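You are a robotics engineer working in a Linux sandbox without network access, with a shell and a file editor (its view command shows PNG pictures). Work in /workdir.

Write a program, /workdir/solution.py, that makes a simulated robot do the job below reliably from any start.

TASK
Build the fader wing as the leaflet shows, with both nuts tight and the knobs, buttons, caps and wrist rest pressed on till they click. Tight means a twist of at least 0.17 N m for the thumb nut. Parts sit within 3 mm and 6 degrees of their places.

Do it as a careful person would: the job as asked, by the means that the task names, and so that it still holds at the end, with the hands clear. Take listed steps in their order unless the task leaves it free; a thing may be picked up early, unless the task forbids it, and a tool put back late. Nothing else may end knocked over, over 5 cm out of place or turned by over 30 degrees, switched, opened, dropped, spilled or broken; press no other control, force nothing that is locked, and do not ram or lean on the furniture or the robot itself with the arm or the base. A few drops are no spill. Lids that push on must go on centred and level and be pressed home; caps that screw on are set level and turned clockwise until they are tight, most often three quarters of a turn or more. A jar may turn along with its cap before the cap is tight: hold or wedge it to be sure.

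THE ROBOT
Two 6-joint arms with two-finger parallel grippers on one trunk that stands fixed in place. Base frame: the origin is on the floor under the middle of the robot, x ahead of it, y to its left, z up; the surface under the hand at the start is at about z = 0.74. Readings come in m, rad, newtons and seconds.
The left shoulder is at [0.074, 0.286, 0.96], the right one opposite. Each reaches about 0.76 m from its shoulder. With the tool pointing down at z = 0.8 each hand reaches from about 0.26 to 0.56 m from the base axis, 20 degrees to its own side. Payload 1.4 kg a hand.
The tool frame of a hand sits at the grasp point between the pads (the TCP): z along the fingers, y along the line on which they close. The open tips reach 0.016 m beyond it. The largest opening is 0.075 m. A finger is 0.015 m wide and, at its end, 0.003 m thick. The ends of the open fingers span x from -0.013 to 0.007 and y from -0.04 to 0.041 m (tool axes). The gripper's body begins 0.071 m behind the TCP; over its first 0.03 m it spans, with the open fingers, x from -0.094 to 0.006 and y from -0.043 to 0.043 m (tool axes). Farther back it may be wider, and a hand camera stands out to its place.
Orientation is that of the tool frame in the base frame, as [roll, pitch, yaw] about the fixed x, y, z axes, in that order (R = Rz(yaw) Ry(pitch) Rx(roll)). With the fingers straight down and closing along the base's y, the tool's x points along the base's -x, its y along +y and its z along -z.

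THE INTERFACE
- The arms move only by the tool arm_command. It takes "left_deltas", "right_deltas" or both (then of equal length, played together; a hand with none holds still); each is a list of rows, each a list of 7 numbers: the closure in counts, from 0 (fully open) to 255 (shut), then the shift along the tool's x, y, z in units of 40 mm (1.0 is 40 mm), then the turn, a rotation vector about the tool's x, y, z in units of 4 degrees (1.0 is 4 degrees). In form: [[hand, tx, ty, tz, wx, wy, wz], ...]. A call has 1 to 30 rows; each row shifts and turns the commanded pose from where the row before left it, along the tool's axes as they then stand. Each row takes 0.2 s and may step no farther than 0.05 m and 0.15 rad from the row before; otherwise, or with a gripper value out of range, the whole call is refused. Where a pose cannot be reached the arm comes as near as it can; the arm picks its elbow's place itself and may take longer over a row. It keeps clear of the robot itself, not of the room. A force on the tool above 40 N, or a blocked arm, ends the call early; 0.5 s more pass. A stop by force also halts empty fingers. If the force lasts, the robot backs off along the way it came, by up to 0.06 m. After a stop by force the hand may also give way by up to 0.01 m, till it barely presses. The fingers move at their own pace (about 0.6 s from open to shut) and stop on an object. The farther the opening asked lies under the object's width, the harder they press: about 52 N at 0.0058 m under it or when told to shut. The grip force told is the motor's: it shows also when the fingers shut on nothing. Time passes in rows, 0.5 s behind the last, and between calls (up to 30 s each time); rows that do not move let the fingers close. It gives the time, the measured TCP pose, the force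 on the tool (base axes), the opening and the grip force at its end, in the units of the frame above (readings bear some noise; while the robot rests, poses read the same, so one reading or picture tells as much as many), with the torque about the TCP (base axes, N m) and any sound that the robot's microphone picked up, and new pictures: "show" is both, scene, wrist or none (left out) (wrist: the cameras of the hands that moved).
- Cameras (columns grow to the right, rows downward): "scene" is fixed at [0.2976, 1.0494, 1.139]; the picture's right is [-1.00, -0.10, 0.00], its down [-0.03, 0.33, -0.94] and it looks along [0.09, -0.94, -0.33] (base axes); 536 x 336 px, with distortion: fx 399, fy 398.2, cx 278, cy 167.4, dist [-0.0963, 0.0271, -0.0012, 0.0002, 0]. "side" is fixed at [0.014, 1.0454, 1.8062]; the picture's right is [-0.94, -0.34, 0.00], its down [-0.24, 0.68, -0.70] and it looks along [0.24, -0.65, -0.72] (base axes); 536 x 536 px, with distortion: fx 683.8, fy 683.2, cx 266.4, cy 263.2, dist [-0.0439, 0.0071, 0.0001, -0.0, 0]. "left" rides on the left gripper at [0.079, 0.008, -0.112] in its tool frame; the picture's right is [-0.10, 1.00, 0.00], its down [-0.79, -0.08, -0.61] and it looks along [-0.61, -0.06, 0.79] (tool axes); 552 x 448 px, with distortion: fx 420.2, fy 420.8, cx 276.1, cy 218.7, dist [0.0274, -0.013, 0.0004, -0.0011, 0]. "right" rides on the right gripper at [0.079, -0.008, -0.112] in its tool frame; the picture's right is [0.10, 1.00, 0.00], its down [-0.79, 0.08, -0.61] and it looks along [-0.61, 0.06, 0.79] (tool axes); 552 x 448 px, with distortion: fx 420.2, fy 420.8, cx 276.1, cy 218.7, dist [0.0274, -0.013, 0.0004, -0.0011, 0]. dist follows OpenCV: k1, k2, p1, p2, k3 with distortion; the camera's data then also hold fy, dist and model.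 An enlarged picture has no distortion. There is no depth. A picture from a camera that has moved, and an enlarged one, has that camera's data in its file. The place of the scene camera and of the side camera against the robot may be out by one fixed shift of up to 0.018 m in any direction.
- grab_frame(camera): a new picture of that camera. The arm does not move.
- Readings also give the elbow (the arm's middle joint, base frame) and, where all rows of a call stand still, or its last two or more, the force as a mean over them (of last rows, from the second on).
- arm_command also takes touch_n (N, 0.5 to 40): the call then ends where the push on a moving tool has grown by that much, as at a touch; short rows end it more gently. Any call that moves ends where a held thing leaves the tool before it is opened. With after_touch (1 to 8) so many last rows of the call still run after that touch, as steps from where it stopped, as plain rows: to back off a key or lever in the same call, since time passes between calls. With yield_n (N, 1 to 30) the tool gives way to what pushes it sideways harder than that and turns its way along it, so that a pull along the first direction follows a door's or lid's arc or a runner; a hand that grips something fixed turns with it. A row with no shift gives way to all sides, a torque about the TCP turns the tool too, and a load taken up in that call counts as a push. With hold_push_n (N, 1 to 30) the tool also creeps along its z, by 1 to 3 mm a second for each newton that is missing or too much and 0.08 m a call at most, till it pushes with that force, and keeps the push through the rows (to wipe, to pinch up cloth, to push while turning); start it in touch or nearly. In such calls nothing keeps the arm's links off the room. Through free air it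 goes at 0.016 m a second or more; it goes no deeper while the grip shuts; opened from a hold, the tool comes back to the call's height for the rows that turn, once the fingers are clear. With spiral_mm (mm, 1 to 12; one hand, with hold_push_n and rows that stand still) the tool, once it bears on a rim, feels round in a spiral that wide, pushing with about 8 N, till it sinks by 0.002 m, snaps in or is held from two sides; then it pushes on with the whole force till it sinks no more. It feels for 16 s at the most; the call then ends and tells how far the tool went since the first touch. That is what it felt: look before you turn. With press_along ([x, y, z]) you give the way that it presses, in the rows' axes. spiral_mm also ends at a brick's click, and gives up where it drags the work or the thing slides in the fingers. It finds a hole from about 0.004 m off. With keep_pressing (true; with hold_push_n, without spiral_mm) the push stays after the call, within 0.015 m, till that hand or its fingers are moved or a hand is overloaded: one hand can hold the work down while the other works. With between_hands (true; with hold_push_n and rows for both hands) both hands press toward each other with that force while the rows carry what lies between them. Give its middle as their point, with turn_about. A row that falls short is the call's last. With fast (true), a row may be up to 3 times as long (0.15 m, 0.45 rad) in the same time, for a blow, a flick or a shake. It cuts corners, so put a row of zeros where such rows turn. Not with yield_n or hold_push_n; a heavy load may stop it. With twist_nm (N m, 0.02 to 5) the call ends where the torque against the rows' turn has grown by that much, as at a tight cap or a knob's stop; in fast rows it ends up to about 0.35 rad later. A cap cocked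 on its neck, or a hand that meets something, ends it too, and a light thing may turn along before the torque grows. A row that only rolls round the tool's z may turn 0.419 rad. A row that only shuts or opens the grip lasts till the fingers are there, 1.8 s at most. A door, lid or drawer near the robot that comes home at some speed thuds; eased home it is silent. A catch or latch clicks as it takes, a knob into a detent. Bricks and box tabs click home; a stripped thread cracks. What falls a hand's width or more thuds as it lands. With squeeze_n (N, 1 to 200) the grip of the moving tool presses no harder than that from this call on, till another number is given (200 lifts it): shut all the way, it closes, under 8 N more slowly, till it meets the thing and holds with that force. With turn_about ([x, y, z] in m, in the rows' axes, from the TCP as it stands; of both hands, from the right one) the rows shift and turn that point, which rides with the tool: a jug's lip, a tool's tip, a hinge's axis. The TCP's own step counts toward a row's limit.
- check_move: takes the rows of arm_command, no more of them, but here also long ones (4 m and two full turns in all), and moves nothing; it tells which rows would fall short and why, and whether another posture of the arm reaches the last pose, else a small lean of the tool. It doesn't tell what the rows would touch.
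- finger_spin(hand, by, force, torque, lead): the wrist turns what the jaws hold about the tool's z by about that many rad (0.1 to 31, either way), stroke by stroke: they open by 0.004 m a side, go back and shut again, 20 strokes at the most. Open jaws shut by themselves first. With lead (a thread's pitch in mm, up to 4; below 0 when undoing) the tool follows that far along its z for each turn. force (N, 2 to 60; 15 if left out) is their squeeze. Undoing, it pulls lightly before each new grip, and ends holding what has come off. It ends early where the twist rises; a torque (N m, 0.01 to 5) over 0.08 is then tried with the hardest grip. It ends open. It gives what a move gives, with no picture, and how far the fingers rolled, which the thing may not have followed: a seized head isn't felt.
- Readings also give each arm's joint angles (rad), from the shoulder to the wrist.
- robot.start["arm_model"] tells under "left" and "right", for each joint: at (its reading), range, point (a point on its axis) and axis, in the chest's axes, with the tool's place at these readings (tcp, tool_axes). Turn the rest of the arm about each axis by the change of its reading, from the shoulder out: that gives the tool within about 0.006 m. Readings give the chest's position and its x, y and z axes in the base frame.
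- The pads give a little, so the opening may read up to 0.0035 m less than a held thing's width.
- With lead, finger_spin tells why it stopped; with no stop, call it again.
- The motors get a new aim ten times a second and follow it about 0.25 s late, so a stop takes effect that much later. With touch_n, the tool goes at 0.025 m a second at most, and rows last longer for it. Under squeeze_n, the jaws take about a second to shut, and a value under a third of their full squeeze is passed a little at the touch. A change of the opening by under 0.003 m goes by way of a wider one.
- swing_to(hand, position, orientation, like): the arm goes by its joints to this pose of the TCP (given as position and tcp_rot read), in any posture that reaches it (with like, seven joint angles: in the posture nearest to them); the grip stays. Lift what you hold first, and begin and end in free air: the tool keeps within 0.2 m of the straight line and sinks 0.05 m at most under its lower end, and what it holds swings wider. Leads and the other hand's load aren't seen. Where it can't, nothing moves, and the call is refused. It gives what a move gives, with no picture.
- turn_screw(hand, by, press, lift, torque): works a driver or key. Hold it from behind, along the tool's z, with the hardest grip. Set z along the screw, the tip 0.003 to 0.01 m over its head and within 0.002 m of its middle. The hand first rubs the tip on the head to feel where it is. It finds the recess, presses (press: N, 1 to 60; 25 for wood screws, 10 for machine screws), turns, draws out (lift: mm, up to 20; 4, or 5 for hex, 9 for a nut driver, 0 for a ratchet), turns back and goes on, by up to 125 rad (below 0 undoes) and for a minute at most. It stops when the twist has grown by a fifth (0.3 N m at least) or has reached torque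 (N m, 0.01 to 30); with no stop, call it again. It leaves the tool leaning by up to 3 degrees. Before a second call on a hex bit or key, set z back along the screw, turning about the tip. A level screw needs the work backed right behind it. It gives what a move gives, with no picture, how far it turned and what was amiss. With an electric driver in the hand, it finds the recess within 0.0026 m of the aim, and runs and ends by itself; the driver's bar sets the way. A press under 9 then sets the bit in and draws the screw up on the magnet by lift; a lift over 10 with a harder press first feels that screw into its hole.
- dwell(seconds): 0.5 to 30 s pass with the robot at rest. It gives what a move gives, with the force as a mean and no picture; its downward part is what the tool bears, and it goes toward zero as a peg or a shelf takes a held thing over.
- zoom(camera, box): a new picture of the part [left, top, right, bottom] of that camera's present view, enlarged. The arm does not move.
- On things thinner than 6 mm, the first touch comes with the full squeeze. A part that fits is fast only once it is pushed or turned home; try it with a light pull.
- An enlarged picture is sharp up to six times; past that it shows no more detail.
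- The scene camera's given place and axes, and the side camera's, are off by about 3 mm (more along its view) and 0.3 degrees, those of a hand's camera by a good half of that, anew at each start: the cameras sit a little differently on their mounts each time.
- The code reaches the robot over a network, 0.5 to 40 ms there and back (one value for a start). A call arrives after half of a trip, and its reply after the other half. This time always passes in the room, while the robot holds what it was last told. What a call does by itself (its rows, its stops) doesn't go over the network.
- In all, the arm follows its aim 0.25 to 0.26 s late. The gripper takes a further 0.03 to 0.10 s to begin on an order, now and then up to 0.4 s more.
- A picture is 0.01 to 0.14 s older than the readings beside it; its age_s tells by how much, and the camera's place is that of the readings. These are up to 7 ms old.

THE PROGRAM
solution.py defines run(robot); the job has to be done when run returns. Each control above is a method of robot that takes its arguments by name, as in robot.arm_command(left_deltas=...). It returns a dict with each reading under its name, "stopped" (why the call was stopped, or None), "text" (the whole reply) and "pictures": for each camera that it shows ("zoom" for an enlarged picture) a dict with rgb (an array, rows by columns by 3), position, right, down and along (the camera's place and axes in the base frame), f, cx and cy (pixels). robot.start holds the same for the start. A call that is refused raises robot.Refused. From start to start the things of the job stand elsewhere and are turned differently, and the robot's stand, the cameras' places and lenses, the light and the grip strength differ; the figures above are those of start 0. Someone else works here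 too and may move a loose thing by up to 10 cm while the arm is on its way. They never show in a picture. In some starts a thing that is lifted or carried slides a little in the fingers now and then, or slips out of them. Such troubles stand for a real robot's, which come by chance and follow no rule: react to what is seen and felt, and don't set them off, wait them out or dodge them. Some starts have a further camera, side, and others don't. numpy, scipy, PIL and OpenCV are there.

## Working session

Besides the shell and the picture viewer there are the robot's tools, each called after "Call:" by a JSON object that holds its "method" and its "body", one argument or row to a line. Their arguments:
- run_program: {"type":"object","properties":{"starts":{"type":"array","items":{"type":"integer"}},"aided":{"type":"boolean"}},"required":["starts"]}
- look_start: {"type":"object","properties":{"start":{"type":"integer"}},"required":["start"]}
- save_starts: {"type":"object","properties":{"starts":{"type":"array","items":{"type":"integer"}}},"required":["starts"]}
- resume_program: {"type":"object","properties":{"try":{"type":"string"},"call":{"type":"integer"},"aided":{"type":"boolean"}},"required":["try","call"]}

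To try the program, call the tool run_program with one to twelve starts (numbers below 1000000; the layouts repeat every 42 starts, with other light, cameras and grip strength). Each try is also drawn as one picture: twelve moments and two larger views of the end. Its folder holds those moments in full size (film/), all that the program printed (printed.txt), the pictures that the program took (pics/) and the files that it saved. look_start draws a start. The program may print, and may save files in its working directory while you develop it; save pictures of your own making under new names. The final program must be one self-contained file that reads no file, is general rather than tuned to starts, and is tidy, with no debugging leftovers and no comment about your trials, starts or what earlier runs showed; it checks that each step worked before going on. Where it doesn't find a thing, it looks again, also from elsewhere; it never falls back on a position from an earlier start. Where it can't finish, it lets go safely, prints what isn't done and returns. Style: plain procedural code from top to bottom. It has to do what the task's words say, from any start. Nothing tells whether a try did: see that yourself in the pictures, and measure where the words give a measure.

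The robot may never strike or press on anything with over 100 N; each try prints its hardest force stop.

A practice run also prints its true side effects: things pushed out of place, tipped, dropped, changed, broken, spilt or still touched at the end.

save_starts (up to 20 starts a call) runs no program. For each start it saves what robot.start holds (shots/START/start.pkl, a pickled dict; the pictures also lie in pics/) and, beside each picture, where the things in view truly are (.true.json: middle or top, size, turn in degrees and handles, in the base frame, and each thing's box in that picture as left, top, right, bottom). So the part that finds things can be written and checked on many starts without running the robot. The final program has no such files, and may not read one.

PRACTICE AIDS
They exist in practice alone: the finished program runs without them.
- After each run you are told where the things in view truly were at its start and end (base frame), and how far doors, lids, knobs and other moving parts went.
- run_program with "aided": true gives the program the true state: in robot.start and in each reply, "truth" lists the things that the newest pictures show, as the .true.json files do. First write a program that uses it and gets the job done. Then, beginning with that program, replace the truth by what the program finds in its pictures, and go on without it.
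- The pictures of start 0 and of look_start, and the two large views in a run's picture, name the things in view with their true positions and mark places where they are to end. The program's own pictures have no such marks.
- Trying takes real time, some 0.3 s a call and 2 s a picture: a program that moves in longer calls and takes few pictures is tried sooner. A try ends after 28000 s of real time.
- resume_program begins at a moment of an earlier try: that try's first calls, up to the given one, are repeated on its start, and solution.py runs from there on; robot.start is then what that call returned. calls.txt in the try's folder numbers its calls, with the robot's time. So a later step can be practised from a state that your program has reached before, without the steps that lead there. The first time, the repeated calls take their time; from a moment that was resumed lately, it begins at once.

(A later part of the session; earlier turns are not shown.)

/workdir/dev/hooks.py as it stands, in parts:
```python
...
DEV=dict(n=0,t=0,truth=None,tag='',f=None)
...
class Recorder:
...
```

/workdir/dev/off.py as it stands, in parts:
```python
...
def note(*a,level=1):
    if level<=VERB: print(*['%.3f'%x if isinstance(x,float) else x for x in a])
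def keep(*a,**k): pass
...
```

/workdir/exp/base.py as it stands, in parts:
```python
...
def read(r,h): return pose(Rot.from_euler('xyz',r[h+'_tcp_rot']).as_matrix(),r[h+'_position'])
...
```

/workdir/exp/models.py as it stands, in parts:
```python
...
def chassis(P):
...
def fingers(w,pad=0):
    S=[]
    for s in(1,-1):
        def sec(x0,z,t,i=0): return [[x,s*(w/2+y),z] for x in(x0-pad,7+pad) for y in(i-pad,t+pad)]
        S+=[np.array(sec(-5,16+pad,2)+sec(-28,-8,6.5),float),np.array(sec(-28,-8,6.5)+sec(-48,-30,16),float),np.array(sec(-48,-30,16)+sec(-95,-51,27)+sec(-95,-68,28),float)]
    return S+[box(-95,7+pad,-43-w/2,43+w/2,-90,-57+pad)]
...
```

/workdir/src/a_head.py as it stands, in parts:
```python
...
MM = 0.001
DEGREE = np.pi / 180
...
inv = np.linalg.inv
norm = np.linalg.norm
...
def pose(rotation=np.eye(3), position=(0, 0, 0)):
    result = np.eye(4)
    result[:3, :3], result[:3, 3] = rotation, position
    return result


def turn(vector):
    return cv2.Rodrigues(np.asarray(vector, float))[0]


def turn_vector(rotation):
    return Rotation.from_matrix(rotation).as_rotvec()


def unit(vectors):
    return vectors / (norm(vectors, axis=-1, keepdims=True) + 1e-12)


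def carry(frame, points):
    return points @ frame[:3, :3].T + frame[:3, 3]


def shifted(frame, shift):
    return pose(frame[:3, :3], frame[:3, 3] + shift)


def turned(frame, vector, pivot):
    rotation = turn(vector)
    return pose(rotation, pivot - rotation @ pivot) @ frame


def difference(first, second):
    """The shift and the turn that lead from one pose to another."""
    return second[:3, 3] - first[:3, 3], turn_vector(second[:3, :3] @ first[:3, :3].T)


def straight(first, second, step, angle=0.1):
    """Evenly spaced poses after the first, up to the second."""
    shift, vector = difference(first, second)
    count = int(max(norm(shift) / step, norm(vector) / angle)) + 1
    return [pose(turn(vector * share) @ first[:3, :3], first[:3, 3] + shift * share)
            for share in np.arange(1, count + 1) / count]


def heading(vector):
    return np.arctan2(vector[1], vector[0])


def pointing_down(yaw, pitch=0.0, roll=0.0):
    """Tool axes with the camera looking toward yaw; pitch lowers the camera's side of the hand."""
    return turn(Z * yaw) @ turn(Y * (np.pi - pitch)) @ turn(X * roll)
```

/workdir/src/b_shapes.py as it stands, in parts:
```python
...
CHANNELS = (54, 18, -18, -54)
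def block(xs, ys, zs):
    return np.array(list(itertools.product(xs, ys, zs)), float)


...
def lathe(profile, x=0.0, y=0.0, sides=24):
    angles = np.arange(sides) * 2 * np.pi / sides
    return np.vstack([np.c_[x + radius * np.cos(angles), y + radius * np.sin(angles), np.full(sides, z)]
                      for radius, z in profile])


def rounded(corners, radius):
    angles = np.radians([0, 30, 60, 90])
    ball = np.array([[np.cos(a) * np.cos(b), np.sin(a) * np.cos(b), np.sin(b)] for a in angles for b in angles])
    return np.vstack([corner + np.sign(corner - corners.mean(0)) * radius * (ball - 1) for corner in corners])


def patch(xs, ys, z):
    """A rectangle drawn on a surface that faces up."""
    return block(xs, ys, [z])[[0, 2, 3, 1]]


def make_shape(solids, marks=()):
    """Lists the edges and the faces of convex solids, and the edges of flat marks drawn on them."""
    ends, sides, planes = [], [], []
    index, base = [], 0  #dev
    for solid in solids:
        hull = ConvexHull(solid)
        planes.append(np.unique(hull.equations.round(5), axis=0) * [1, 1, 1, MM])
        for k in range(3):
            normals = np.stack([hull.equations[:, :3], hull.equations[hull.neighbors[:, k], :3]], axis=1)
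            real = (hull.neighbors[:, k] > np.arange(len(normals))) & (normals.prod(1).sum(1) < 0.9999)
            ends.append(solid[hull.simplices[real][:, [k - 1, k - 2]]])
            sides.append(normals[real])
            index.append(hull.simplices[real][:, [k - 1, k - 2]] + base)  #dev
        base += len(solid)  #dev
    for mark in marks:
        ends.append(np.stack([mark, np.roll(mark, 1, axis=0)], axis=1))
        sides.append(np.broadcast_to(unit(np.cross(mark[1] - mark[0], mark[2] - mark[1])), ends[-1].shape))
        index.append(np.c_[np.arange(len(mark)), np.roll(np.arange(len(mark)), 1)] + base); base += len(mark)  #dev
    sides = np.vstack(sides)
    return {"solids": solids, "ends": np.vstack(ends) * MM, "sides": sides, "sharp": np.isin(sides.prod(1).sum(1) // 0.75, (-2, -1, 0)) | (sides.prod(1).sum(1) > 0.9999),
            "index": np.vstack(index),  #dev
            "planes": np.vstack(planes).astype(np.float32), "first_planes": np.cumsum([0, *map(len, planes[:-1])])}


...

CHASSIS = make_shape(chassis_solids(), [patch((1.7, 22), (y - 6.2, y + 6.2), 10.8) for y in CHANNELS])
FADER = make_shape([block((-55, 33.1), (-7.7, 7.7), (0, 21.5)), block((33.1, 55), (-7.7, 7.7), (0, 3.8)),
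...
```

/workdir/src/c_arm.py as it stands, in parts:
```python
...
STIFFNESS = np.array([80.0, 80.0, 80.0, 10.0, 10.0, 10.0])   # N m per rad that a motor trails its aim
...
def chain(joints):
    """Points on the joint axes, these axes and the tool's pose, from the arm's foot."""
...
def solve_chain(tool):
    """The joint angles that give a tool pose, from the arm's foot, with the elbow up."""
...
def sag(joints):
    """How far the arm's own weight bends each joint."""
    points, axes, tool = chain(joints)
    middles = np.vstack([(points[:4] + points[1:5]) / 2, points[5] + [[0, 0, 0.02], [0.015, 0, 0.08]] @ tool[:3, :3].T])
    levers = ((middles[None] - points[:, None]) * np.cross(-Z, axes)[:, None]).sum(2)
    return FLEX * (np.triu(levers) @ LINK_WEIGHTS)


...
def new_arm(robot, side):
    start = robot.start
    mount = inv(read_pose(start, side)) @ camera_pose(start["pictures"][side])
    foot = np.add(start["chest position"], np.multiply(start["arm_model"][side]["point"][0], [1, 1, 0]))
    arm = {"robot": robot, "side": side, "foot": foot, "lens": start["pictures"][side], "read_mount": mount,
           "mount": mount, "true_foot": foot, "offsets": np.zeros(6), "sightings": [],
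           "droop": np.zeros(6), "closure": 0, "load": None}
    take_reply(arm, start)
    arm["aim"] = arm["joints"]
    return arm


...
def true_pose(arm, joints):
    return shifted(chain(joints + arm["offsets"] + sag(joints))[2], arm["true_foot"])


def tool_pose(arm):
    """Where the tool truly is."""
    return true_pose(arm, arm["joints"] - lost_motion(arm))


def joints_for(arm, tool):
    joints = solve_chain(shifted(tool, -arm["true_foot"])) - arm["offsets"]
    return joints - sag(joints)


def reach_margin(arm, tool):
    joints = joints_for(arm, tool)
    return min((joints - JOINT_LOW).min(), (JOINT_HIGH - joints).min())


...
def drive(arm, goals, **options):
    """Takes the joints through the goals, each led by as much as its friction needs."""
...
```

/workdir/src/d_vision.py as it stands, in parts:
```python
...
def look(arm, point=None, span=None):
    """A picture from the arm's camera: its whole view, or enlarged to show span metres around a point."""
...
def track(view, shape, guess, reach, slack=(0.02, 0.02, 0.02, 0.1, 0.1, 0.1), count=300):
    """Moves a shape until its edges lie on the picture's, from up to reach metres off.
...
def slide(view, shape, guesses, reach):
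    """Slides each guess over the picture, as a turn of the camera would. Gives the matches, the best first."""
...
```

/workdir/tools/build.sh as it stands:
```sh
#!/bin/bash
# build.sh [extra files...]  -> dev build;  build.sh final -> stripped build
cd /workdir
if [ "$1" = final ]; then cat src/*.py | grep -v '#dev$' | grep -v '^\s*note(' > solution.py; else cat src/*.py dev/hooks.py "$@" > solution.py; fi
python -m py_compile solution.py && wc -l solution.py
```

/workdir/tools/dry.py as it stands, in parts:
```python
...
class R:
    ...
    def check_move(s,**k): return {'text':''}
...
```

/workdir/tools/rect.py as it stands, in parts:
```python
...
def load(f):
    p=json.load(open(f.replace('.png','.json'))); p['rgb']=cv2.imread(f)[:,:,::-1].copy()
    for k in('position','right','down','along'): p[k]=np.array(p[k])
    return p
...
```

View /workdir/view/a.png

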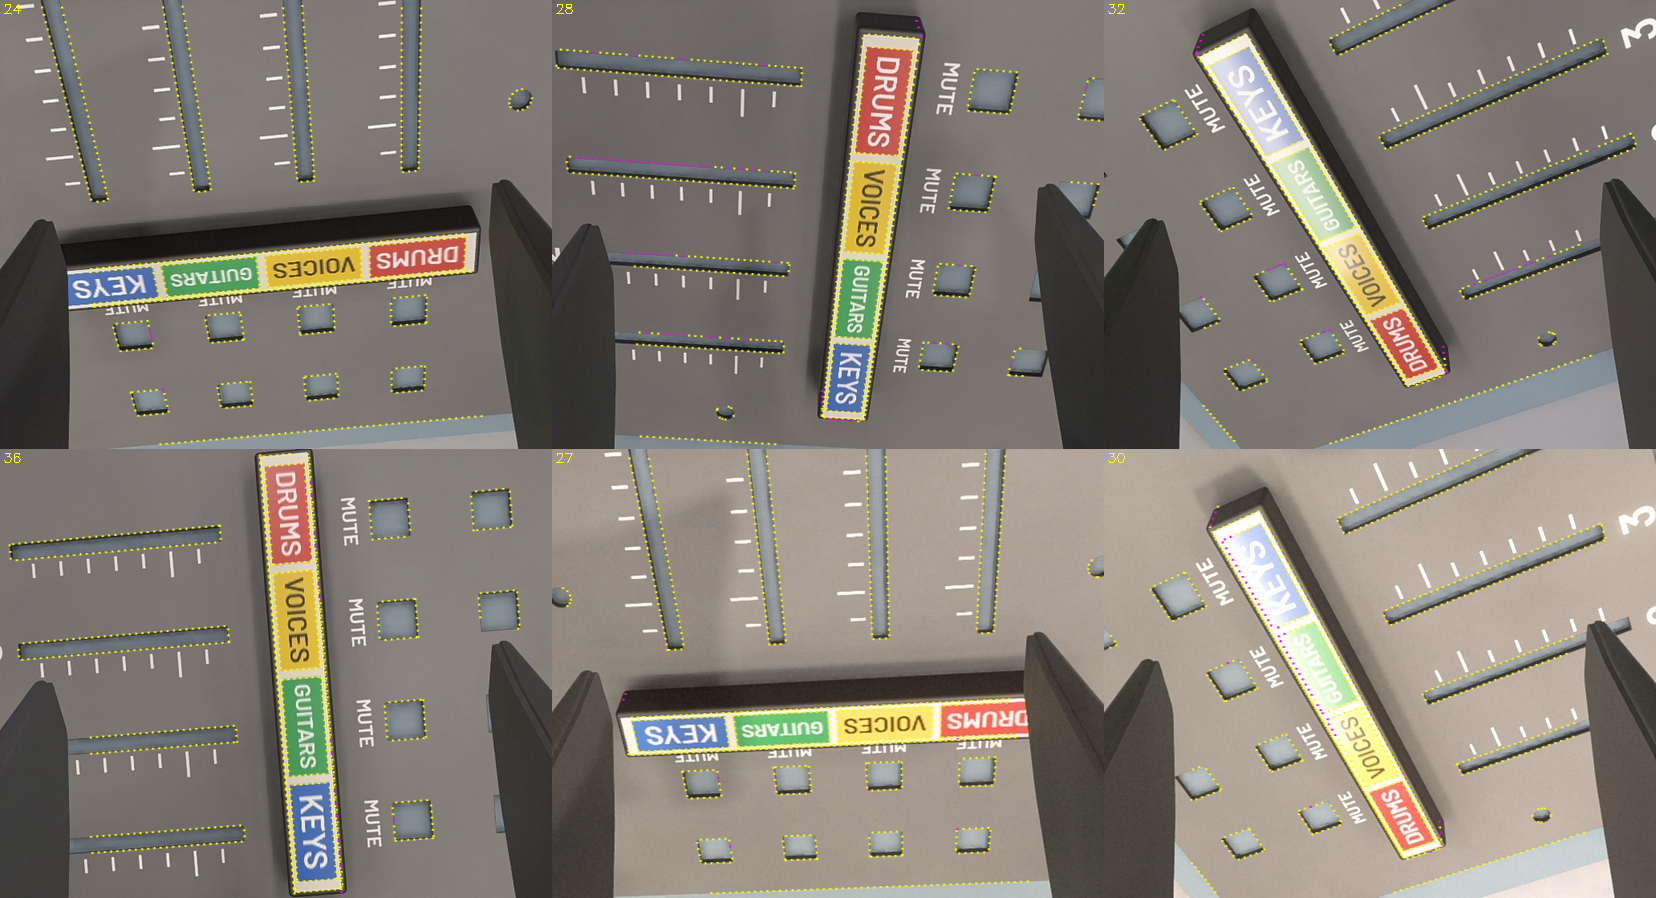

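```bash
cd /workdir && python - <<'E'
import re
s=open('src/b_shapes.py').read()
s=s.replace('''    sides = np.vstack(sides)
    return {"solids": solids, "ends": np.vstack(ends) * MM, "sides": sides, "sharp": np.isin(sides.prod(1).sum(1) // 0.75, (-2, -1, 0)) | (sides.prod(1).sum(1) > 0.9999),
''','''    sides = np.vstack(sides)
    flatness = sides.prod(1).sum(1)
    return {"solids": solids, "marks": marks, "corners": np.vstack(solids) * MM, "ends": np.vstack(ends) * MM,
            "sides": sides, "sharp": (flatness < 0.75) | (flatness > 0.9999),
''')
s=s.replace('''CHASSIS = make_shape(''','''def plate_marks():
    marks = [patch((4.1, 20), (-74, 74), 19.2), *(lathe([(3.75, 2.5)], -35, y, 12) for y in (90, -90))]
    for y in CHANNELS:
        marks += [patch((-89.3, -12.7), (y - 2.9, y + 2.9), 2.5), patch((5.3, 18.7), (y - 16.5, y + 16.5), 19.2)]
        marks += [patch((x - 6.8, x + 6.8), (y - 6.8, y + 6.8), 2.5) for x in (48, 84)]
    return marks


CHASSIS = make_shape(''')
s=s.rstrip()+'''
PLATE = make_shape([block((-109.4, 109.2), (-106.2, 106.2), (0, 2.4)), rounded(block((3.7, 20.4), (-76, 76), (0, 19.1)), 1.5)],
                   plate_marks())
REST = make_shape([rounded(block((-13, 13), (-100, 100), (0, 21)), 2)])
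NUT = make_shape([lathe([(10, 0), (10, 14)])])


'''
open('src/b_shapes.py','w').write(s)
s=open('src/c_arm.py').read()
s=s.replace('"true_foot": foot,','"base": pose(position=foot),')
s=s.replace('return shifted(chain(joints + arm["offsets"] + sag(joints))[2], arm["true_foot"])','return arm["base"] @ chain(joints + arm["offsets"] + sag(joints))[2]')
s=s.replace('solve_chain(shifted(tool, -arm["true_foot"]))','solve_chain(inv(arm["base"]) @ tool)')
open('src/c_arm.py','w').write(s)
E
cat > src/e_moves.py <<'E'
# ---------------------------------------------------------------- moving about

def travel(arm, goal, height):
    """Brings the tool to a pose by way of the given height."""
    start = tool_pose(arm)
    above = [shifted(tool, Z * max(height - tool[2, 3], 0)) for tool in (start, goal)]
    first, last = (joints_for(arm, tool) for tool in above)
    count = int(norm((last - first) * [1, 1, 1, 0.8, 0.8, 0.6]) / 0.07) + 1
    poses = straight(start, above[0], 0.02)
    for share in np.arange(1, count + 1) / count:
        tool = true_pose(arm, first + (last - first) * share)
        tool[2, 3] = above[0][2, 3] + (above[1][2, 3] - above[0][2, 3]) * share
        poses.append(tool)
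    poses += straight(above[1], goal, 0.015)
    return drive(arm, [joints_for(arm, tool) for tool in poses])


def park(arm):
    outward = 0.9 if arm["side"] == "left" else -0.25
    travel(arm, pose(pointing_down(outward, 0.2), arm["foot"] + turn(Z * outward) @ [0.27, 0, 0]), 0.92)


def viewpoint(arm, point, axes, distance):
    """The tool pose from which the camera sees a point clear of the fingers."""
    return pose(axes, point - axes @ carry(arm["mount"], unit(np.array([0, -0.19, 1])) * distance))


def leaning(arm, point, yaw, outward, sideways=0.0):
    """Tool axes for work at a point, told in degrees from the way in which the arm reaches for it."""
    return (turn(Z * heading(point - arm["foot"])) @ turn(-Y * outward * DEGREE) @ turn(X * sideways * DEGREE)
            @ pointing_down(yaw * DEGREE))


def push_lead(arm, force, point):
    """The lead of the motors with which the arm exerts this force at this point."""
    points, axes, _ = chain(arm["joints"] + arm["offsets"])
    return np.cross(axes, point - arm["base"][:3, 3] - points) @ force / STIFFNESS


# ---------------------------------------------------------------- learning an arm's errors

TABLE, BOARD = 0.74, 0.749
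SIGHTING_POSTURES = ((0, 15, 0, 0.38), (55, 25, 15, 0.33), (100, 5, -12, 0.24), (35, -8, -20, 0.23),
                     (0, 35, 0, 0.27), (-35, 0, 20, 0.25), (-100, 25, 12, 0.28), (-70, 10, -15, 0.36),
                     (0, 0, 0, 0.21), (80, 40, -45, 0.36), (-80, 40, 45, 0.36))


def find_chassis(arm):
    """Searches the table for the chassis. Gives its rough pose, or None."""
    for yaws in (np.arange(-15, 16, 5), np.arange(-180, 180, 5)):
        for y in (0.2, 0.4, 0.0):
            middle = np.array([0.42, y, BOARD])
            travel(arm, viewpoint(arm, middle, leaning(arm, middle, -90, 25, 45), 0.42), 0.92)
            view = look(arm)
            guesses = [pose(turn(Z * yaw * DEGREE), middle + [ahead, left, 0])
                       for ahead in (-0.07, 0, 0.07) for left in (-0.08, 0, 0.08) for yaw in yaws]
            found, score = best_fit(view, CHASSIS, slide(view, CHASSIS, guesses, 0.06)[:8], 0.012)
            note("chassis", float(score), found[:3, 3] * 1000, turn_vector(found[:3, :3]) * 1000)
            if score > 0.7:
                arm["sightings"].append((view["joints"], inv(view["camera"]) @ found))
                return pose(turn(Z * heading(found[:3, 0])), [*found[:2, 3], BOARD])
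    return None


def best_fit(view, shape, guesses, reach):
    found, _ = max((track(view, shape, guess, reach) for guess in guesses), key=lambda fit: fit[1])
    return track(view, shape, found, reach / 4, count=1000)


def fit_arm(arm, chassis):
    """Finds the joint offsets, foot and camera mount that explain the arm's sightings of the chassis."""
    spread = np.repeat([0.1, 0.05, 0.04, 0.002, 0.01, 0.002, 0.004], [1, 5, 2, 1, 2, 3, 3])

    def misfit(scaled):
        values = scaled * spread
        arm["offsets"], arm["base"] = values[:6], pose(turn([*values[9:11], 0]), arm["foot"] + values[6:9])
        arm["mount"] = arm["read_mount"] @ pose(turn(values[14:]), values[11:14])
        gaps = [difference(chassis, true_pose(arm, joints) @ arm["mount"] @ seen) for joints, seen in arm["sightings"]]
        return np.r_[scaled, (np.array(gaps) / [[0.7 * MM], [0.003]]).ravel()]

    result = misfit(least_squares(misfit, np.zeros(17), method="lm", xtol=1e-3).x)
    note("fit_arm", arm["side"], len(arm["sightings"]), result[:17] * spread * 1000, float(result[17:].std()), level=2)


def calibrate(arm, chassis):
    middle = carry(chassis, Z * 25 * MM)
    for yaw, outward, sideways, distance in SIGHTING_POSTURES:
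        choices = [viewpoint(arm, middle, leaning(arm, middle, yaw, outward + more, sideways), distance + farther)
                   for farther in (0, 0.05, 0.1, 0.15) for more in (0, 10, -10, 20, 30)]
        choices = [tool for tool in choices if reach_margin(arm, tool) > 0.05 and in_open_air(tool, chassis)]
        if not choices:
            continue
        travel(arm, choices[0], BOARD + 0.13)
        view = look(arm)
        doubt = 0.09 if not arm["sightings"] else 0.06 if len(arm["sightings"]) < 3 else 0.02
        eye = view["camera"][:3, 3]
        guesses = [turned(chassis, unit(middle - eye) * roll, eye) for roll in np.linspace(-2, 2, 9) * doubt]
        found, score = best_fit(view, CHASSIS, slide(view, CHASSIS, guesses, doubt)[:3], 0.01)
        note("sighting", float(score), np.r_[difference(chassis, found)] * 1000, level=2)
        if score > 0.68:
            arm["sightings"].append((view["joints"], inv(view["camera"]) @ found))
            fit_arm(arm, chassis)


def in_open_air(tool, chassis):
    points = carry(tool, np.array([[0, 40, 16], [0, -40, 16], [-95, 60, -60], [-95, -60, -60], [100, 0, -115]]) * MM)
    return points[:, 2].min() > BOARD + 0.09 and 0.17 < points[:, 0].min() and points[:, 0].max() < chassis[0, 3] + 0.19


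def overlook(arm, chassis, point, distances=(0.36, 0.32, 0.4, 0.28)):
    """A tool pose from which the camera looks down on a point as steeply as it can, or None."""
    for outward, distance, sign in itertools.product(range(0, 50, 10), distances, (1, -1)):
        sign *= 1 if arm["side"] == "right" else -1
        tool = viewpoint(arm, point, leaning(arm, point, 90 * sign, outward, -42 * sign), distance)
        if reach_margin(arm, tool) > 0.03 and in_open_air(tool, chassis):
            return tool
    return None


E
cat > dev/x5.py <<'E'
def run(robot):
    robot=Recorder(robot); arms={s:new_arm(robot,s) for s in('left','right')}; L,R=arms['left'],arms['right']
    park(R); DEV['tag']='find'; C=find_chassis(L); fit_arm(L,C)
    DEV['tag']='cal'; calibrate(L,C)
    d=(L['foot']-L['base'][:3,3])*[1,1,0]; C=shifted(C,d); L['base']=shifted(L['base'],d)
    T0=robot.start['truth']; Ct=pose(position=[*[t for t in T0 if 'chassis' in t['name']][0]['centre'][:2],.749]); W=C@inv(Ct)
    note('world',np.r_[difference(Ct,C)]*1000); keep('world',C=C,W=W,truth=T0)
    P=[np.array([x,y,TABLE]) for k,y in enumerate((.56,.34,.12,-.08,-.28)) for x in (.29,.56)[::(-1)**k]]
    todo=[carry(W,np.array(t['centre'])) for t in T0 if t['name'] not in('fader wing chassis','face plate')]; names=[t['name'] for t in T0 if t['name'] not in('fader wing chassis','face plate')]
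    for arm,pts in((L,range(6)),(R,range(6,10))):
        if arm is R: park(L); DEV['tag']='calR'; calibrate(R,C)
        for k in pts:
            T=overlook(arm,C,P[k])
            if T is None: note('no view',P[k]); continue
            travel(arm,T,.88); DEV['tag']='survey'; look(arm)
            for p,nm in zip(todo,names):
                if np.argmin([norm(p-q) for q in P])==k and nm!='wrist rest': DEV['tag']='zoom '+nm; look(arm,p,.14 if 'motor' in nm else .05)
        keep('arm',arm={k:v for k,v in arm.items() if k not in('robot','lens','reply')})
    park(R)
    T=chain(L['aim'])[2]; rows=[]
    for G in(pose(pointing_down(0),(.3,.2,.8)),pose(pointing_down(-.8),(.204,.151,.76)),pose(pointing_down(0),(.3,.2,.8)),pose(pointing_down(0),(.7,.2,.8))):
        G=shifted(G,-L['foot']); s=inv(T)@G; T=G; rows.append([0,*(s[:3,3]/.04).tolist(),*(turn_vector(s[:3,:3])/(4*DEGREE)).tolist()])
    for n in(1,4): note(str(robot.check_move(left_deltas=rows[:n]))[:900])
E
tools/build.sh dev/x5.py; python - <<'E'
exec(open('/workdir/dev/off.py').read())
class R: start=pickle.load(open('/workdir/shots/0/start.pkl','rb'))
for C in (pose(position=(.39,.13,.749)),pose(position=(.44,.28,.749))):
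  for side in('left','right'):
    arm=new_arm(R,side); middle=carry(C,Z*.025); out=[]
    for yaw, outward, sideways, distance in SIGHTING_POSTURES:
        ch=[viewpoint(arm, middle, leaning(arm, middle, yaw, outward + more, sideways), distance + farther) for farther in (0, 0.05, 0.1,.15) for more in (0, 10, -10, 20,30)]
        ch=[t for t in ch if reach_margin(arm,t)>.05 and in_open_air(t,C)]
        out.append((ch[0][:3,3]*100).round().astype(int).tolist() if ch else None)
    print(side,out)
    print([ (lambda T: None if T is None else ((T@arm['mount'])[:3,3]*100).round().astype(int).tolist())(overlook(arm,C,np.array([x,y,TABLE]))) for y in ((.56,.34,.12) if side=='left' else (-.08,-.28)) for x in(.29,.56)])
arm=new_arm(R,'left')
for y in(.2,.4,0):
    m=np.array([.42,y,BOARD]);T=viewpoint(arm,m,leaning(arm,m,-90,25,45),.42); print(T[:3,3]*100,joints_for(arm,T)*57.3,reach_margin(arm,T))
E
```

```text
660 solution.py
left [[30, 19, 99], None, [38, 13, 88], [39, 15, 87], [31, 18, 87], [36, 13, 89], [35, 17, 91], [41, 27, 95], [36, 15, 89], [30, 28, 92], None]
[[35, 52, 101], [42, 58, 102], [32, 26, 105], [46, 24, 107], [33, 19, 105], [45, 7, 103]]
right [[31, 1, 97], [41, -1, 90], [38, 11, 88], [34, 9, 90], [33, 4, 85], [38, 8, 88], [34, 9, 91], None, [36, 8, 88], None, [37, -4, 92]]
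[[34, -15, 105], [44, -4, 103], [30, -20, 105], [45, -19, 107]]
left [[33, 30, 99], [32, 19, 90], [43, 27, 88], [43, 30, 87], [33, 29, 85], [41, 26, 89], [39, 30, 91], [40, 42, 95], [40, 29, 89], [30, 38, 92], [30, 20, 93]]
[[35, 52, 101], [42, 58, 102], [32, 26, 105], [50, 41, 100], [33, 19, 105], [47, 25, 106]]
right [[35, 12, 94], [46, 12, 89], [41, 21, 91], None, [38, 19, 85], [40, 16, 88], [38, 22, 89], None, [37, 16, 89], [28, 19, 90], [41, 4, 91]]
[[34, -15, 105], [48, -22, 106], [30, -20, 105], [50, -36, 100]]
[29.4 12.3 99.3] [-62.8  25.4  90.9  89.3 -44.5  21.3] -0.06910979550660068
[35.2 27.  99.3] [-31.8  25.4  90.9  89.3 -44.5  21.3] -0.06910979550660068
[27.4 -1.8 99.3] [-77.5  38.9  68.3  88.8 -48.1  34.2] -0.05991895172093997
```

```bash
cd /workdir && python - <<'E'
s=open('src/e_moves.py').read()
i=s.index('def in_open_air')
s=s[:i]+'''def in_open_air(tool):
    points = carry(tool, np.array([[0, 40, 16], [0, -40, 16], [-95, 60, -60], [-95, -60, -60], [100, 0, -115]]) * MM)
    return ((points > [0.18, -0.38, BOARD + 0.09]) & (points < [0.57, 0.75, 2])).all()


def overlook(arm, point, distances):
    """A tool pose from which the camera looks down on a point as steeply as it can, or None."""
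    for slant, distance in itertools.product(range(0, 50, 7), distances):
        cameras = [leaning(arm, point, roll, slant) for roll in range(0, 360, 15)]
        choices = [pose(axes, point - axes[:, 2] * distance) @ inv(arm["mount"]) for axes in cameras]
        choices = [tool for tool in choices if in_open_air(tool) and reach_margin(arm, tool) > 0.04]
        if choices:
            return min(choices, key=lambda tool: norm(joints_for(arm, tool) - arm["joints"] * [1, 1, 1, 1, 0.5, 0.5]))
    return None


'''
s=s.replace('in_open_air(tool, chassis)]','in_open_air(tool)]').replace('viewpoint(arm, middle, leaning(arm, middle, -90, 25, 45), 0.42)','overlook(arm, middle, [0.4])')
open('src/e_moves.py','w').write(s)
s=open('dev/x5.py').read().replace('overlook(arm,C,P[k])','overlook(arm,P[k],(.36,.32))');open('dev/x5.py','w').write(s)
E
tools/build.sh dev/x5.py; python - <<'E'
exec(open('/workdir/dev/off.py').read())
class R: start=pickle.load(open('/workdir/shots/0/start.pkl','rb'))
for side in('left','right'):
    arm=new_arm(R,side)
    for x,y,d in [(x,y,(.36,.32)) for y in ((.56,.34,.12) if side=='left' else (-.08,-.28)) for x in(.29,.56)]+[(.42,y,[.4]) for y in(.2,.4,0) if side=='left']:
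        t=time.time();T=overlook(arm,np.array([x,y,TABLE]),d); arm['joints']=joints_for(arm,T); print(x,y,(T@arm['mount'])[:3,3]*100,T[:3,3]*100,arm['joints']*57.3,round(time.time()-t,2))
E
```

```text
661 solution.py
0.29 0.56 [ 29.  56. 110.] [28.6 56.5 96.3] [ 28.2  28.1  86.4  79.5 -35.1  59.3] 0.0
0.56 0.56 [ 48.3  52.  108.9] [51.4 53.  95.6] [ 42.7  56.9  38.1  81.6  39.9 -76.2] 0.01
0.29 0.34 [ 29.  34. 110.] [29.  33.4 96.3] [ 39.6   6.5 116.2  77.8  32.1 -59.8] 0.0
0.56 0.34 [ 47.3  33.3 108.9] [50.6 33.  95.6] [ 21.9  38.3  71.7  68.6  40.  -73.4] 0.01
0.29 0.12 [ 29.  12. 110.] [28.6 11.6 96.3] [-13.6  16.3 103.7  77.1  33.9 -65.7] 0.0
0.56 0.12 [ 47.8  15.  108.9] [51.2 14.3 95.6] [-35.7  48.6  53.2  75.4 -40.   64.1] 0.01
0.42 0.2 [ 42.  20. 114.] [ 42.4  20.5 100.3] [-35.8  21.8  85.9  75.2 -37.7  77.8] 0.01
0.42 0.4 [ 42.  40. 114.] [ 42.1  40.6 100.3] [ -4.8  21.8  85.9  75.2 -37.7  77.8] 0.01
0.42 0 [ 42.  -0. 114.] [ 42.6   0.1 100.3] [-55.6  30.5  73.1  64.1 -36.5 102.1] 0.0
0.29 -0.08 [ 29.  -8. 110.] [28.5 -7.6 96.3] [ 21.1  20.8  97.3  77.6 -34.5  67.8] 0.0
0.56 -0.08 [ 48.  -11.5 108.9] [ 51.4 -10.7  95.6] [ 39.2  53.8  43.5  79.5  40.  -64.8] 0.01
0.29 -0.28 [ 29. -28. 110.] [ 29.1 -28.6  96.3] [ 33.9   7.7 114.8  77.5  32.5 -49.5] 0.0
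0.56 -0.28 [ 47.3 -28.3 108.9] [ 50.9 -28.8  95.7] [ 20.2  29.8  87.3  50.1  42.1 -81.2] 0.01
```

Call:
{"method": "run_program", "body": {
  "starts": [0,2,4,5,6,16,18,11],
  "aided": true
}}

```text
start 0: the program ran to its end; ended at 150 s after 74 calls; force stops 0; side effects: none; picture: runs/015_start0/film.png
truly, at the start (base frame, m): fader wing chassis middle [0.39, 0.18, 0.775], turned -90.0 degrees; face plate middle [0.425, 0.45, 0.758], turned -90.0 degrees; motor fader middle [0.475, 0.005, 0.768], turned -88.0 degrees; motor fader middle [0.465, -0.279, 0.759], turned 71.0 degrees; motor fader middle [0.579, -0.201, 0.759], turned -175.0 degrees; motor fader middle [0.474, -0.147, 0.768], turned 93.0 degrees; wrist rest middle [0.238, 0.448, 0.759], turned 88.0 degrees; fader cap middle [0.203, -0.089, 0.747], turned 30.0 degrees; mute button middle [0.377, -0.288, 0.746], turned 91.0 degrees; green knob middle [0.542, 0.066, 0.758], turned 139.0 degrees; fader cap middle [0.486, -0.195, 0.756], turned -175.0 degrees; mute button middle [0.204, 0.151, 0.746], turned 92.0 degrees; red knob middle [0.199, -0.188, 0.749], turned 101.0 degrees; fader cap middle [0.375, -0.105, 0.756], turned -82.0 degrees; mute button middle [0.535, -0.057, 0.755], turned 6.0 degrees; blue knob middle [0.204, 0.043, 0.749], turned 126.0 degrees
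truly, at the end (base frame, m): fader wing chassis middle [0.39, 0.18, 0.775], turned -90.0 degrees; face plate middle [0.425, 0.45, 0.758], turned -90.0 degrees; motor fader middle [0.475, 0.005, 0.768], turned -88.0 degrees; motor fader middle [0.465, -0.279, 0.759], turned 71.0 degrees; motor fader middle [0.579, -0.201, 0.759], turned -175.0 degrees; motor fader middle [0.474, -0.147, 0.768], turned 93.0 degrees; wrist rest middle [0.238, 0.448, 0.759], turned 88.0 degrees; fader cap middle [0.203, -0.089, 0.747], turned 30.0 degrees; mute button middle [0.377, -0.288, 0.746], turned 91.0 degrees; green knob middle [0.542, 0.066, 0.758], turned 139.0 degrees; fader cap middle [0.486, -0.195, 0.756], turned -175.0 degrees; mute button middle [0.204, 0.151, 0.746], turned 92.0 degrees; fader cap middle [0.375, -0.105, 0.756], turned -82.0 degrees; mute button middle [0.535, -0.057, 0.755], turned 6.0 degrees; blue knob middle [0.204, 0.043, 0.749], turned 126.0 degrees; fader cap middle [0.325, -0.15, 0.756], turned -102.0 degrees

start 2: the program ran to its end; ended at 153 s after 75 calls; force stops 0; side effects: none; picture: runs/015_start2/film.png
truly, at the start (base frame, m): fader wing chassis middle [0.39, 0.18, 0.775], turned -90.0 degrees; face plate middle [0.424, 0.45, 0.758], turned -90.0 degrees; motor fader middle [0.475, 0.005, 0.768], turned -88.0 degrees; motor fader middle [0.579, -0.121, 0.748], turned 175.0 degrees; motor fader middle [0.475, -0.105, 0.768], turned -89.0 degrees; motor fader middle [0.261, -0.268, 0.763], turned -13.0 degrees; wrist rest middle [0.271, 0.45, 0.759], turned -90.0 degrees; fader cap middle [0.201, -0.067, 0.747], turned -60.0 degrees; mute button middle [0.214, -0.154, 0.746], turned 139.0 degrees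; green knob middle [0.199, 0.157, 0.749], turned -146.0 degrees; fader cap middle [0.392, -0.267, 0.747], turned 75.0 degrees; mute button middle [0.2, 0.034, 0.746], turned -74.0 degrees; red knob middle [0.466, -0.149, 0.758], turned 105.0 degrees; fader cap middle [0.472, -0.272, 0.747], turned -123.0 degrees; mute button middle [0.272, -0.182, 0.755], turned -177.0 degrees; blue knob middle [0.206, -0.115, 0.749], turned 149.0 degrees
truly, at the end (base frame, m): fader wing chassis middle [0.39, 0.18, 0.775], turned -90.0 degrees; face plate middle [0.424, 0.45, 0.758], turned -90.0 degrees; motor fader middle [0.475, 0.005, 0.768], turned -88.0 degrees; motor fader middle [0.579, -0.121, 0.748], turned 175.0 degrees; motor fader middle [0.475, -0.105, 0.768], turned -89.0 degrees; motor fader middle [0.261, -0.268, 0.763], turned -13.0 degrees; wrist rest middle [0.271, 0.45, 0.759], turned -90.0 degrees; fader cap middle [0.201, -0.067, 0.747], turned -60.0 degrees; mute button middle [0.214, -0.154, 0.746], turned 139.0 degrees; green knob middle [0.199, 0.157, 0.749], turned -146.0 degrees; fader cap middle [0.392, -0.267, 0.747], turned 75.0 degrees; mute button middle [0.2, 0.034, 0.746], turned -74.0 degrees; red knob middle [0.466, -0.149, 0.758], turned 105.0 degrees; fader cap middle [0.472, -0.272, 0.747], turned -123.0 degrees; mute button middle [0.272, -0.182, 0.755], turned -177.0 degrees; blue knob middle [0.206, -0.115, 0.749], turned 149.0 degrees

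start 4: the program ran to its end; ended at 195 s after 88 calls; force stops 0; side effects: none; picture: runs/015_start4/film.png
truly, at the start (base frame, m): fader wing chassis middle [0.44, 0.18, 0.775], turned -90.0 degrees; face plate middle [0.475, 0.45, 0.758], turned -90.0 degrees; motor fader middle [0.525, 0.005, 0.768], turned -88.0 degrees; motor fader middle [0.525, -0.05, 0.768], turned -93.0 degrees; motor fader middle [0.525, -0.105, 0.768], turned -89.0 degrees; motor fader middle [0.4, -0.276, 0.759], turned 96.0 degrees; wrist rest middle [0.321, 0.45, 0.759], turned -90.0 degrees; fader cap middle [0.346, -0.157, 0.756], turned -11.0 degrees; mute button middle [0.638, -0.089, 0.746], turned -33.0 degrees; green knob middle [0.26, 0.321, 0.748], turned -103.0 degrees; fader cap middle [0.341, -0.194, 0.756], turned 70.0 degrees; mute button middle [0.248, -0.224, 0.746], turned 42.0 degrees; red knob middle [0.261, 0.105, 0.749], turned -65.0 degrees; fader cap middle [0.448, -0.235, 0.747], turned 106.0 degrees; mute button middle [0.387, -0.171, 0.755], turned -66.0 degrees; blue knob middle [0.25, -0.145, 0.749], turned 12.0 degrees
truly, at the end (base frame, m): fader wing chassis middle [0.44, 0.18, 0.775], turned -90.0 degrees; face plate middle [0.475, 0.45, 0.758], turned -90.0 degrees; motor fader middle [0.525, 0.005, 0.768], turned -88.0 degrees; motor fader middle [0.525, -0.05, 0.768], turned -93.0 degrees; motor fader middle [0.525, -0.105, 0.768], turned -89.0 degrees; motor fader middle [0.4, -0.276, 0.759], turned 96.0 degrees; wrist rest middle [0.321, 0.45, 0.759], turned -90.0 degrees; fader cap middle [0.346, -0.157, 0.756], turned -11.0 degrees; mute button middle [0.638, -0.089, 0.746], turned -33.0 degrees; green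 knob middle [0.26, 0.321, 0.748], turned -103.0 degrees; fader cap middle [0.341, -0.194, 0.756], turned 70.0 degrees; mute button middle [0.248, -0.224, 0.746], turned 42.0 degrees; red knob middle [0.261, 0.105, 0.749], turned -65.0 degrees; fader cap middle [0.448, -0.235, 0.747], turned 106.0 degrees; mute button middle [0.387, -0.171, 0.755], turned -66.0 degrees; blue knob middle [0.25, -0.145, 0.749], turned 12.0 degrees

start 5: the program ran to its end; ended at 180 s after 83 calls; force stops 0; side effects: none; picture: runs/015_start5/film.png
truly, at the start (base frame, m): fader wing chassis middle [0.44, 0.28, 0.775], turned -90.0 degrees; face plate middle [0.474, 0.55, 0.758], turned -90.0 degrees; motor fader middle [0.525, 0.105, 0.768], turned -88.0 degrees; motor fader middle [0.525, 0.05, 0.768], turned -93.0 degrees; motor fader middle [0.362, -0.069, 0.768], turned -112.0 degrees; motor fader middle [0.257, -0.098, 0.759], turned 9.0 degrees; wrist rest middle [0.291, 0.596, 0.759], turned 91.0 degrees; fader cap middle [0.612, 0.02, 0.747], turned -166.0 degrees; mute button middle [0.373, 0.105, 0.755], turned -84.0 degrees; green knob middle [0.492, -0.171, 0.749], turned -75.0 degrees; fader cap middle [0.363, -0.177, 0.747], turned 90.0 degrees; mute button middle [0.251, 0.263, 0.746], turned 155.0 degrees; red knob middle [0.588, -0.036, 0.758], turned 123.0 degrees; fader cap middle [0.488, -0.05, 0.756], turned 174.0 degrees; mute button middle [0.525, -0.086, 0.755], turned 9.0 degrees; blue knob middle [0.371, -0.138, 0.748], turned -175.0 degrees
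truly, at the end (base frame, m): fader wing chassis middle [0.44, 0.28, 0.775], turned -90.0 degrees; face plate middle [0.474, 0.55, 0.758], turned -90.0 degrees; motor fader middle [0.525, 0.105, 0.768], turned -88.0 degrees; motor fader middle [0.525, 0.05, 0.768], turned -93.0 degrees; motor fader middle [0.362, -0.069, 0.768], turned -112.0 degrees; motor fader middle [0.257, -0.098, 0.759], turned 9.0 degrees; wrist rest middle [0.291, 0.596, 0.759], turned 91.0 degrees; fader cap middle [0.612, 0.02, 0.747], turned -166.0 degrees; mute button middle [0.373, 0.105, 0.755], turned -84.0 degrees; green knob middle [0.492, -0.171, 0.749], turned -75.0 degrees; fader cap middle [0.363, -0.177, 0.747], turned 90.0 degrees; mute button middle [0.251, 0.263, 0.746], turned 155.0 degrees; red knob middle [0.588, -0.036, 0.758], turned 123.0 degrees; fader cap middle [0.488, -0.05, 0.756], turned 174.0 degrees; mute button middle [0.525, -0.086, 0.755], turned 9.0 degrees; blue knob middle [0.371, -0.138, 0.748], turned -175.0 degrees

start 6: the program ran to its end; ended at 181 s after 83 calls; force stops 0; side effects: none; picture: runs/015_start6/film.png
truly, at the start (base frame, m): fader wing chassis middle [0.44, 0.28, 0.775], turned -90.0 degrees; face plate middle [0.474, 0.55, 0.758], turned -90.0 degrees; motor fader middle [0.525, 0.105, 0.768], turned -88.0 degrees; motor fader middle [0.525, 0.05, 0.768], turned -93.0 degrees; motor fader middle [0.525, -0.142, 0.764], turned 54.0 degrees; motor fader middle [0.525, -0.06, 0.768], turned -92.0 degrees; wrist rest middle [0.264, 0.576, 0.755], turned -88.0 degrees; fader cap middle [0.269, 0.068, 0.747], turned -2.0 degrees; mute button middle [0.262, 0.137, 0.746], turned -170.0 degrees; green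 knob middle [0.318, -0.098, 0.758], turned -176.0 degrees; fader cap middle [0.27, -0.089, 0.752], turned -121.0 degrees; mute button middle [0.688, -0.014, 0.746], turned 120.0 degrees; red knob middle [0.586, -0.003, 0.758], turned -92.0 degrees; fader cap middle [0.406, -0.161, 0.747], turned -96.0 degrees; mute button middle [0.267, 0.285, 0.748], turned 115.0 degrees; blue knob middle [0.271, -0.177, 0.749], turned -97.0 degrees
truly, at the end (base frame, m): fader wing chassis middle [0.44, 0.28, 0.775], turned -90.0 degrees; face plate middle [0.474, 0.55, 0.758], turned -90.0 degrees; motor fader middle [0.525, 0.105, 0.768], turned -88.0 degrees; motor fader middle [0.525, 0.05, 0.768], turned -93.0 degrees; motor fader middle [0.525, -0.142, 0.764], turned 54.0 degrees; motor fader middle [0.525, -0.06, 0.768], turned -92.0 degrees; wrist rest middle [0.264, 0.576, 0.755], turned -88.0 degrees; fader cap middle [0.269, 0.068, 0.747], turned -2.0 degrees; mute button middle [0.262, 0.137, 0.746], turned -170.0 degrees; green knob middle [0.318, -0.098, 0.758], turned -176.0 degrees; fader cap middle [0.27, -0.089, 0.752], turned -121.0 degrees; mute button middle [0.688, -0.014, 0.746], turned 120.0 degrees; red knob middle [0.586, -0.003, 0.758], turned -92.0 degrees; fader cap middle [0.406, -0.161, 0.747], turned -96.0 degrees; mute button middle [0.267, 0.285, 0.748], turned 115.0 degrees; blue knob middle [0.271, -0.177, 0.749], turned -97.0 degrees

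start 16: the program ran to its end; ended at 197 s after 90 calls; force stops 0; side effects: none; picture: runs/015_start16/film.png
truly, at the start (base frame, m): fader wing chassis middle [0.44, 0.13, 0.775], turned -90.0 degrees; face plate middle [0.475, 0.4, 0.758], turned -90.0 degrees; motor fader middle [0.525, -0.045, 0.768], turned -88.0 degrees; motor fader middle [0.525, -0.1, 0.768], turned -93.0 degrees; motor fader middle [0.637, -0.153, 0.759], turned -9.0 degrees; motor fader middle [0.555, -0.294, 0.765], turned 16.0 degrees; wrist rest middle [0.321, 0.4, 0.759], turned -90.0 degrees; fader cap middle [0.466, -0.233, 0.756], turned 41.0 degrees; mute button middle [0.254, -0.08, 0.746], turned -172.0 degrees; green knob middle [0.29, 0.226, 0.758], turned -115.0 degrees; fader cap middle [0.425, -0.1, 0.756], turned -86.0 degrees; mute button middle [0.273, -0.337, 0.746], turned 77.0 degrees; red knob middle [0.29, 0.123, 0.758], turned 20.0 degrees; fader cap middle [0.263, -0.225, 0.747], turned 87.0 degrees; mute button middle [0.269, 0.056, 0.75], turned 11.0 degrees; blue knob middle [0.374, -0.334, 0.749], turned -65.0 degrees
truly, at the end (base frame, m): fader wing chassis middle [0.44, 0.13, 0.775], turned -90.0 degrees; face plate middle [0.475, 0.4, 0.758], turned -90.0 degrees; motor fader middle [0.525, -0.045, 0.768], turned -88.0 degrees; motor fader middle [0.525, -0.1, 0.768], turned -93.0 degrees; motor fader middle [0.637, -0.153, 0.759], turned -9.0 degrees; motor fader middle [0.555, -0.294, 0.765], turned 16.0 degrees; wrist rest middle [0.321, 0.4, 0.759], turned -90.0 degrees; fader cap middle [0.466, -0.233, 0.756], turned 41.0 degrees; mute button middle [0.254, -0.08, 0.746], turned -172.0 degrees; green knob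 middle [0.29, 0.226, 0.758], turned -115.0 degrees; fader cap middle [0.425, -0.1, 0.756], turned -86.0 degrees; mute button middle [0.273, -0.337, 0.746], turned 77.0 degrees; red knob middle [0.29, 0.123, 0.758], turned 20.0 degrees; fader cap middle [0.263, -0.225, 0.747], turned 87.0 degrees; mute button middle [0.269, 0.056, 0.75], turned 11.0 degrees; blue knob middle [0.374, -0.334, 0.749], turned -65.0 degrees

start 18: the program ran to its end; ended at 150 s after 75 calls; force stops 0; side effects: none; picture: runs/015_start18/film.png
truly, at the start (base frame, m): fader wing chassis middle [0.39, 0.18, 0.775], turned -90.0 degrees; face plate middle [0.425, 0.45, 0.758], turned -90.0 degrees; motor fader middle [0.198, 0.019, 0.748], turned -160.0 degrees; motor fader middle [0.478, -0.265, 0.764], turned 22.0 degrees; motor fader middle [0.475, -0.105, 0.768], turned -89.0 degrees; motor fader middle [0.475, -0.16, 0.768], turned -92.0 degrees; wrist rest middle [0.208, 0.477, 0.75], turned -87.0 degrees; fader cap middle [0.236, 0.164, 0.756], turned 81.0 degrees; mute button middle [0.542, 0.228, 0.755], turned 106.0 degrees; green knob middle [0.53, -0.057, 0.758], turned 1.0 degrees; fader cap middle [0.334, -0.299, 0.747], turned 3.0 degrees; mute button middle [0.54, 0.002, 0.755], turned 56.0 degrees; red knob middle [0.208, -0.183, 0.748], turned -87.0 degrees; fader cap middle [0.2, -0.138, 0.747], turned 87.0 degrees; mute button middle [0.205, -0.09, 0.746], turned -151.0 degrees; blue knob middle [0.378, -0.239, 0.749], turned -74.0 degrees
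truly, at the end (base frame, m): fader wing chassis middle [0.39, 0.18, 0.775], turned -90.0 degrees; face plate middle [0.425, 0.45, 0.758], turned -90.0 degrees; motor fader middle [0.198, 0.019, 0.748], turned -160.0 degrees; motor fader middle [0.478, -0.265, 0.764], turned 22.0 degrees; motor fader middle [0.475, -0.105, 0.768], turned -89.0 degrees; motor fader middle [0.475, -0.16, 0.768], turned -92.0 degrees; wrist rest middle [0.208, 0.477, 0.75], turned -87.0 degrees; fader cap middle [0.236, 0.164, 0.756], turned 81.0 degrees; mute button middle [0.542, 0.228, 0.755], turned 106.0 degrees; green knob middle [0.53, -0.057, 0.758], turned 1.0 degrees; fader cap middle [0.334, -0.299, 0.747], turned 3.0 degrees; mute button middle [0.54, 0.002, 0.755], turned 56.0 degrees; red knob middle [0.208, -0.183, 0.748], turned -87.0 degrees; fader cap middle [0.2, -0.138, 0.747], turned 87.0 degrees; mute button middle [0.205, -0.09, 0.746], turned -151.0 degrees; blue knob middle [0.378, -0.239, 0.749], turned -74.0 degrees

start 11: the program ran to its end; ended at 195 s after 90 calls; force stops 0; side effects: none; picture: runs/015_start11/film.png
truly, at the start (base frame, m): fader wing chassis middle [0.44, 0.18, 0.775], turned -90.0 degrees; face plate middle [0.475, 0.45, 0.758], turned -90.0 degrees; motor fader middle [0.525, 0.005, 0.768], turned -88.0 degrees; motor fader middle [0.525, -0.05, 0.768], turned -93.0 degrees; motor fader middle [0.525, -0.105, 0.768], turned -89.0 degrees; motor fader middle [0.622, -0.173, 0.765], turned -104.0 degrees; wrist rest middle [0.321, 0.45, 0.759], turned -90.0 degrees; fader cap middle [0.509, -0.199, 0.756], turned -2.0 degrees; mute button middle [0.523, -0.288, 0.746], turned -54.0 degrees; green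 knob middle [0.462, -0.252, 0.749], turned 15.0 degrees; fader cap middle [0.262, -0.031, 0.746], turned 134.0 degrees; mute button middle [0.348, -0.299, 0.746], turned 128.0 degrees; red knob middle [0.423, -0.239, 0.748], turned 175.0 degrees; fader cap middle [0.253, -0.214, 0.747], turned 83.0 degrees; mute button middle [0.618, -0.116, 0.748], turned 58.0 degrees; blue knob middle [0.584, -0.24, 0.748], turned -2.0 degrees
truly, at the end (base frame, m): fader wing chassis middle [0.44, 0.18, 0.775], turned -90.0 degrees; face plate middle [0.475, 0.45, 0.758], turned -90.0 degrees; motor fader middle [0.525, 0.005, 0.768], turned -88.0 degrees; motor fader middle [0.525, -0.05, 0.768], turned -93.0 degrees; motor fader middle [0.525, -0.105, 0.768], turned -89.0 degrees; motor fader middle [0.622, -0.173, 0.765], turned -104.0 degrees; wrist rest middle [0.321, 0.45, 0.759], turned -90.0 degrees; fader cap middle [0.509, -0.199, 0.756], turned -2.0 degrees; mute button middle [0.523, -0.288, 0.746], turned -54.0 degrees; green knob middle [0.462, -0.252, 0.749], turned 15.0 degrees; fader cap middle [0.262, -0.031, 0.746], turned 134.0 degrees; mute button middle [0.348, -0.299, 0.746], turned 128.0 degrees; red knob middle [0.423, -0.239, 0.748], turned 175.0 degrees; fader cap middle [0.253, -0.214, 0.747], turned 83.0 degrees; mute button middle [0.618, -0.116, 0.748], turned 58.0 degrees; blue knob middle [0.584, -0.24, 0.748], turned -2.0 degrees
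```

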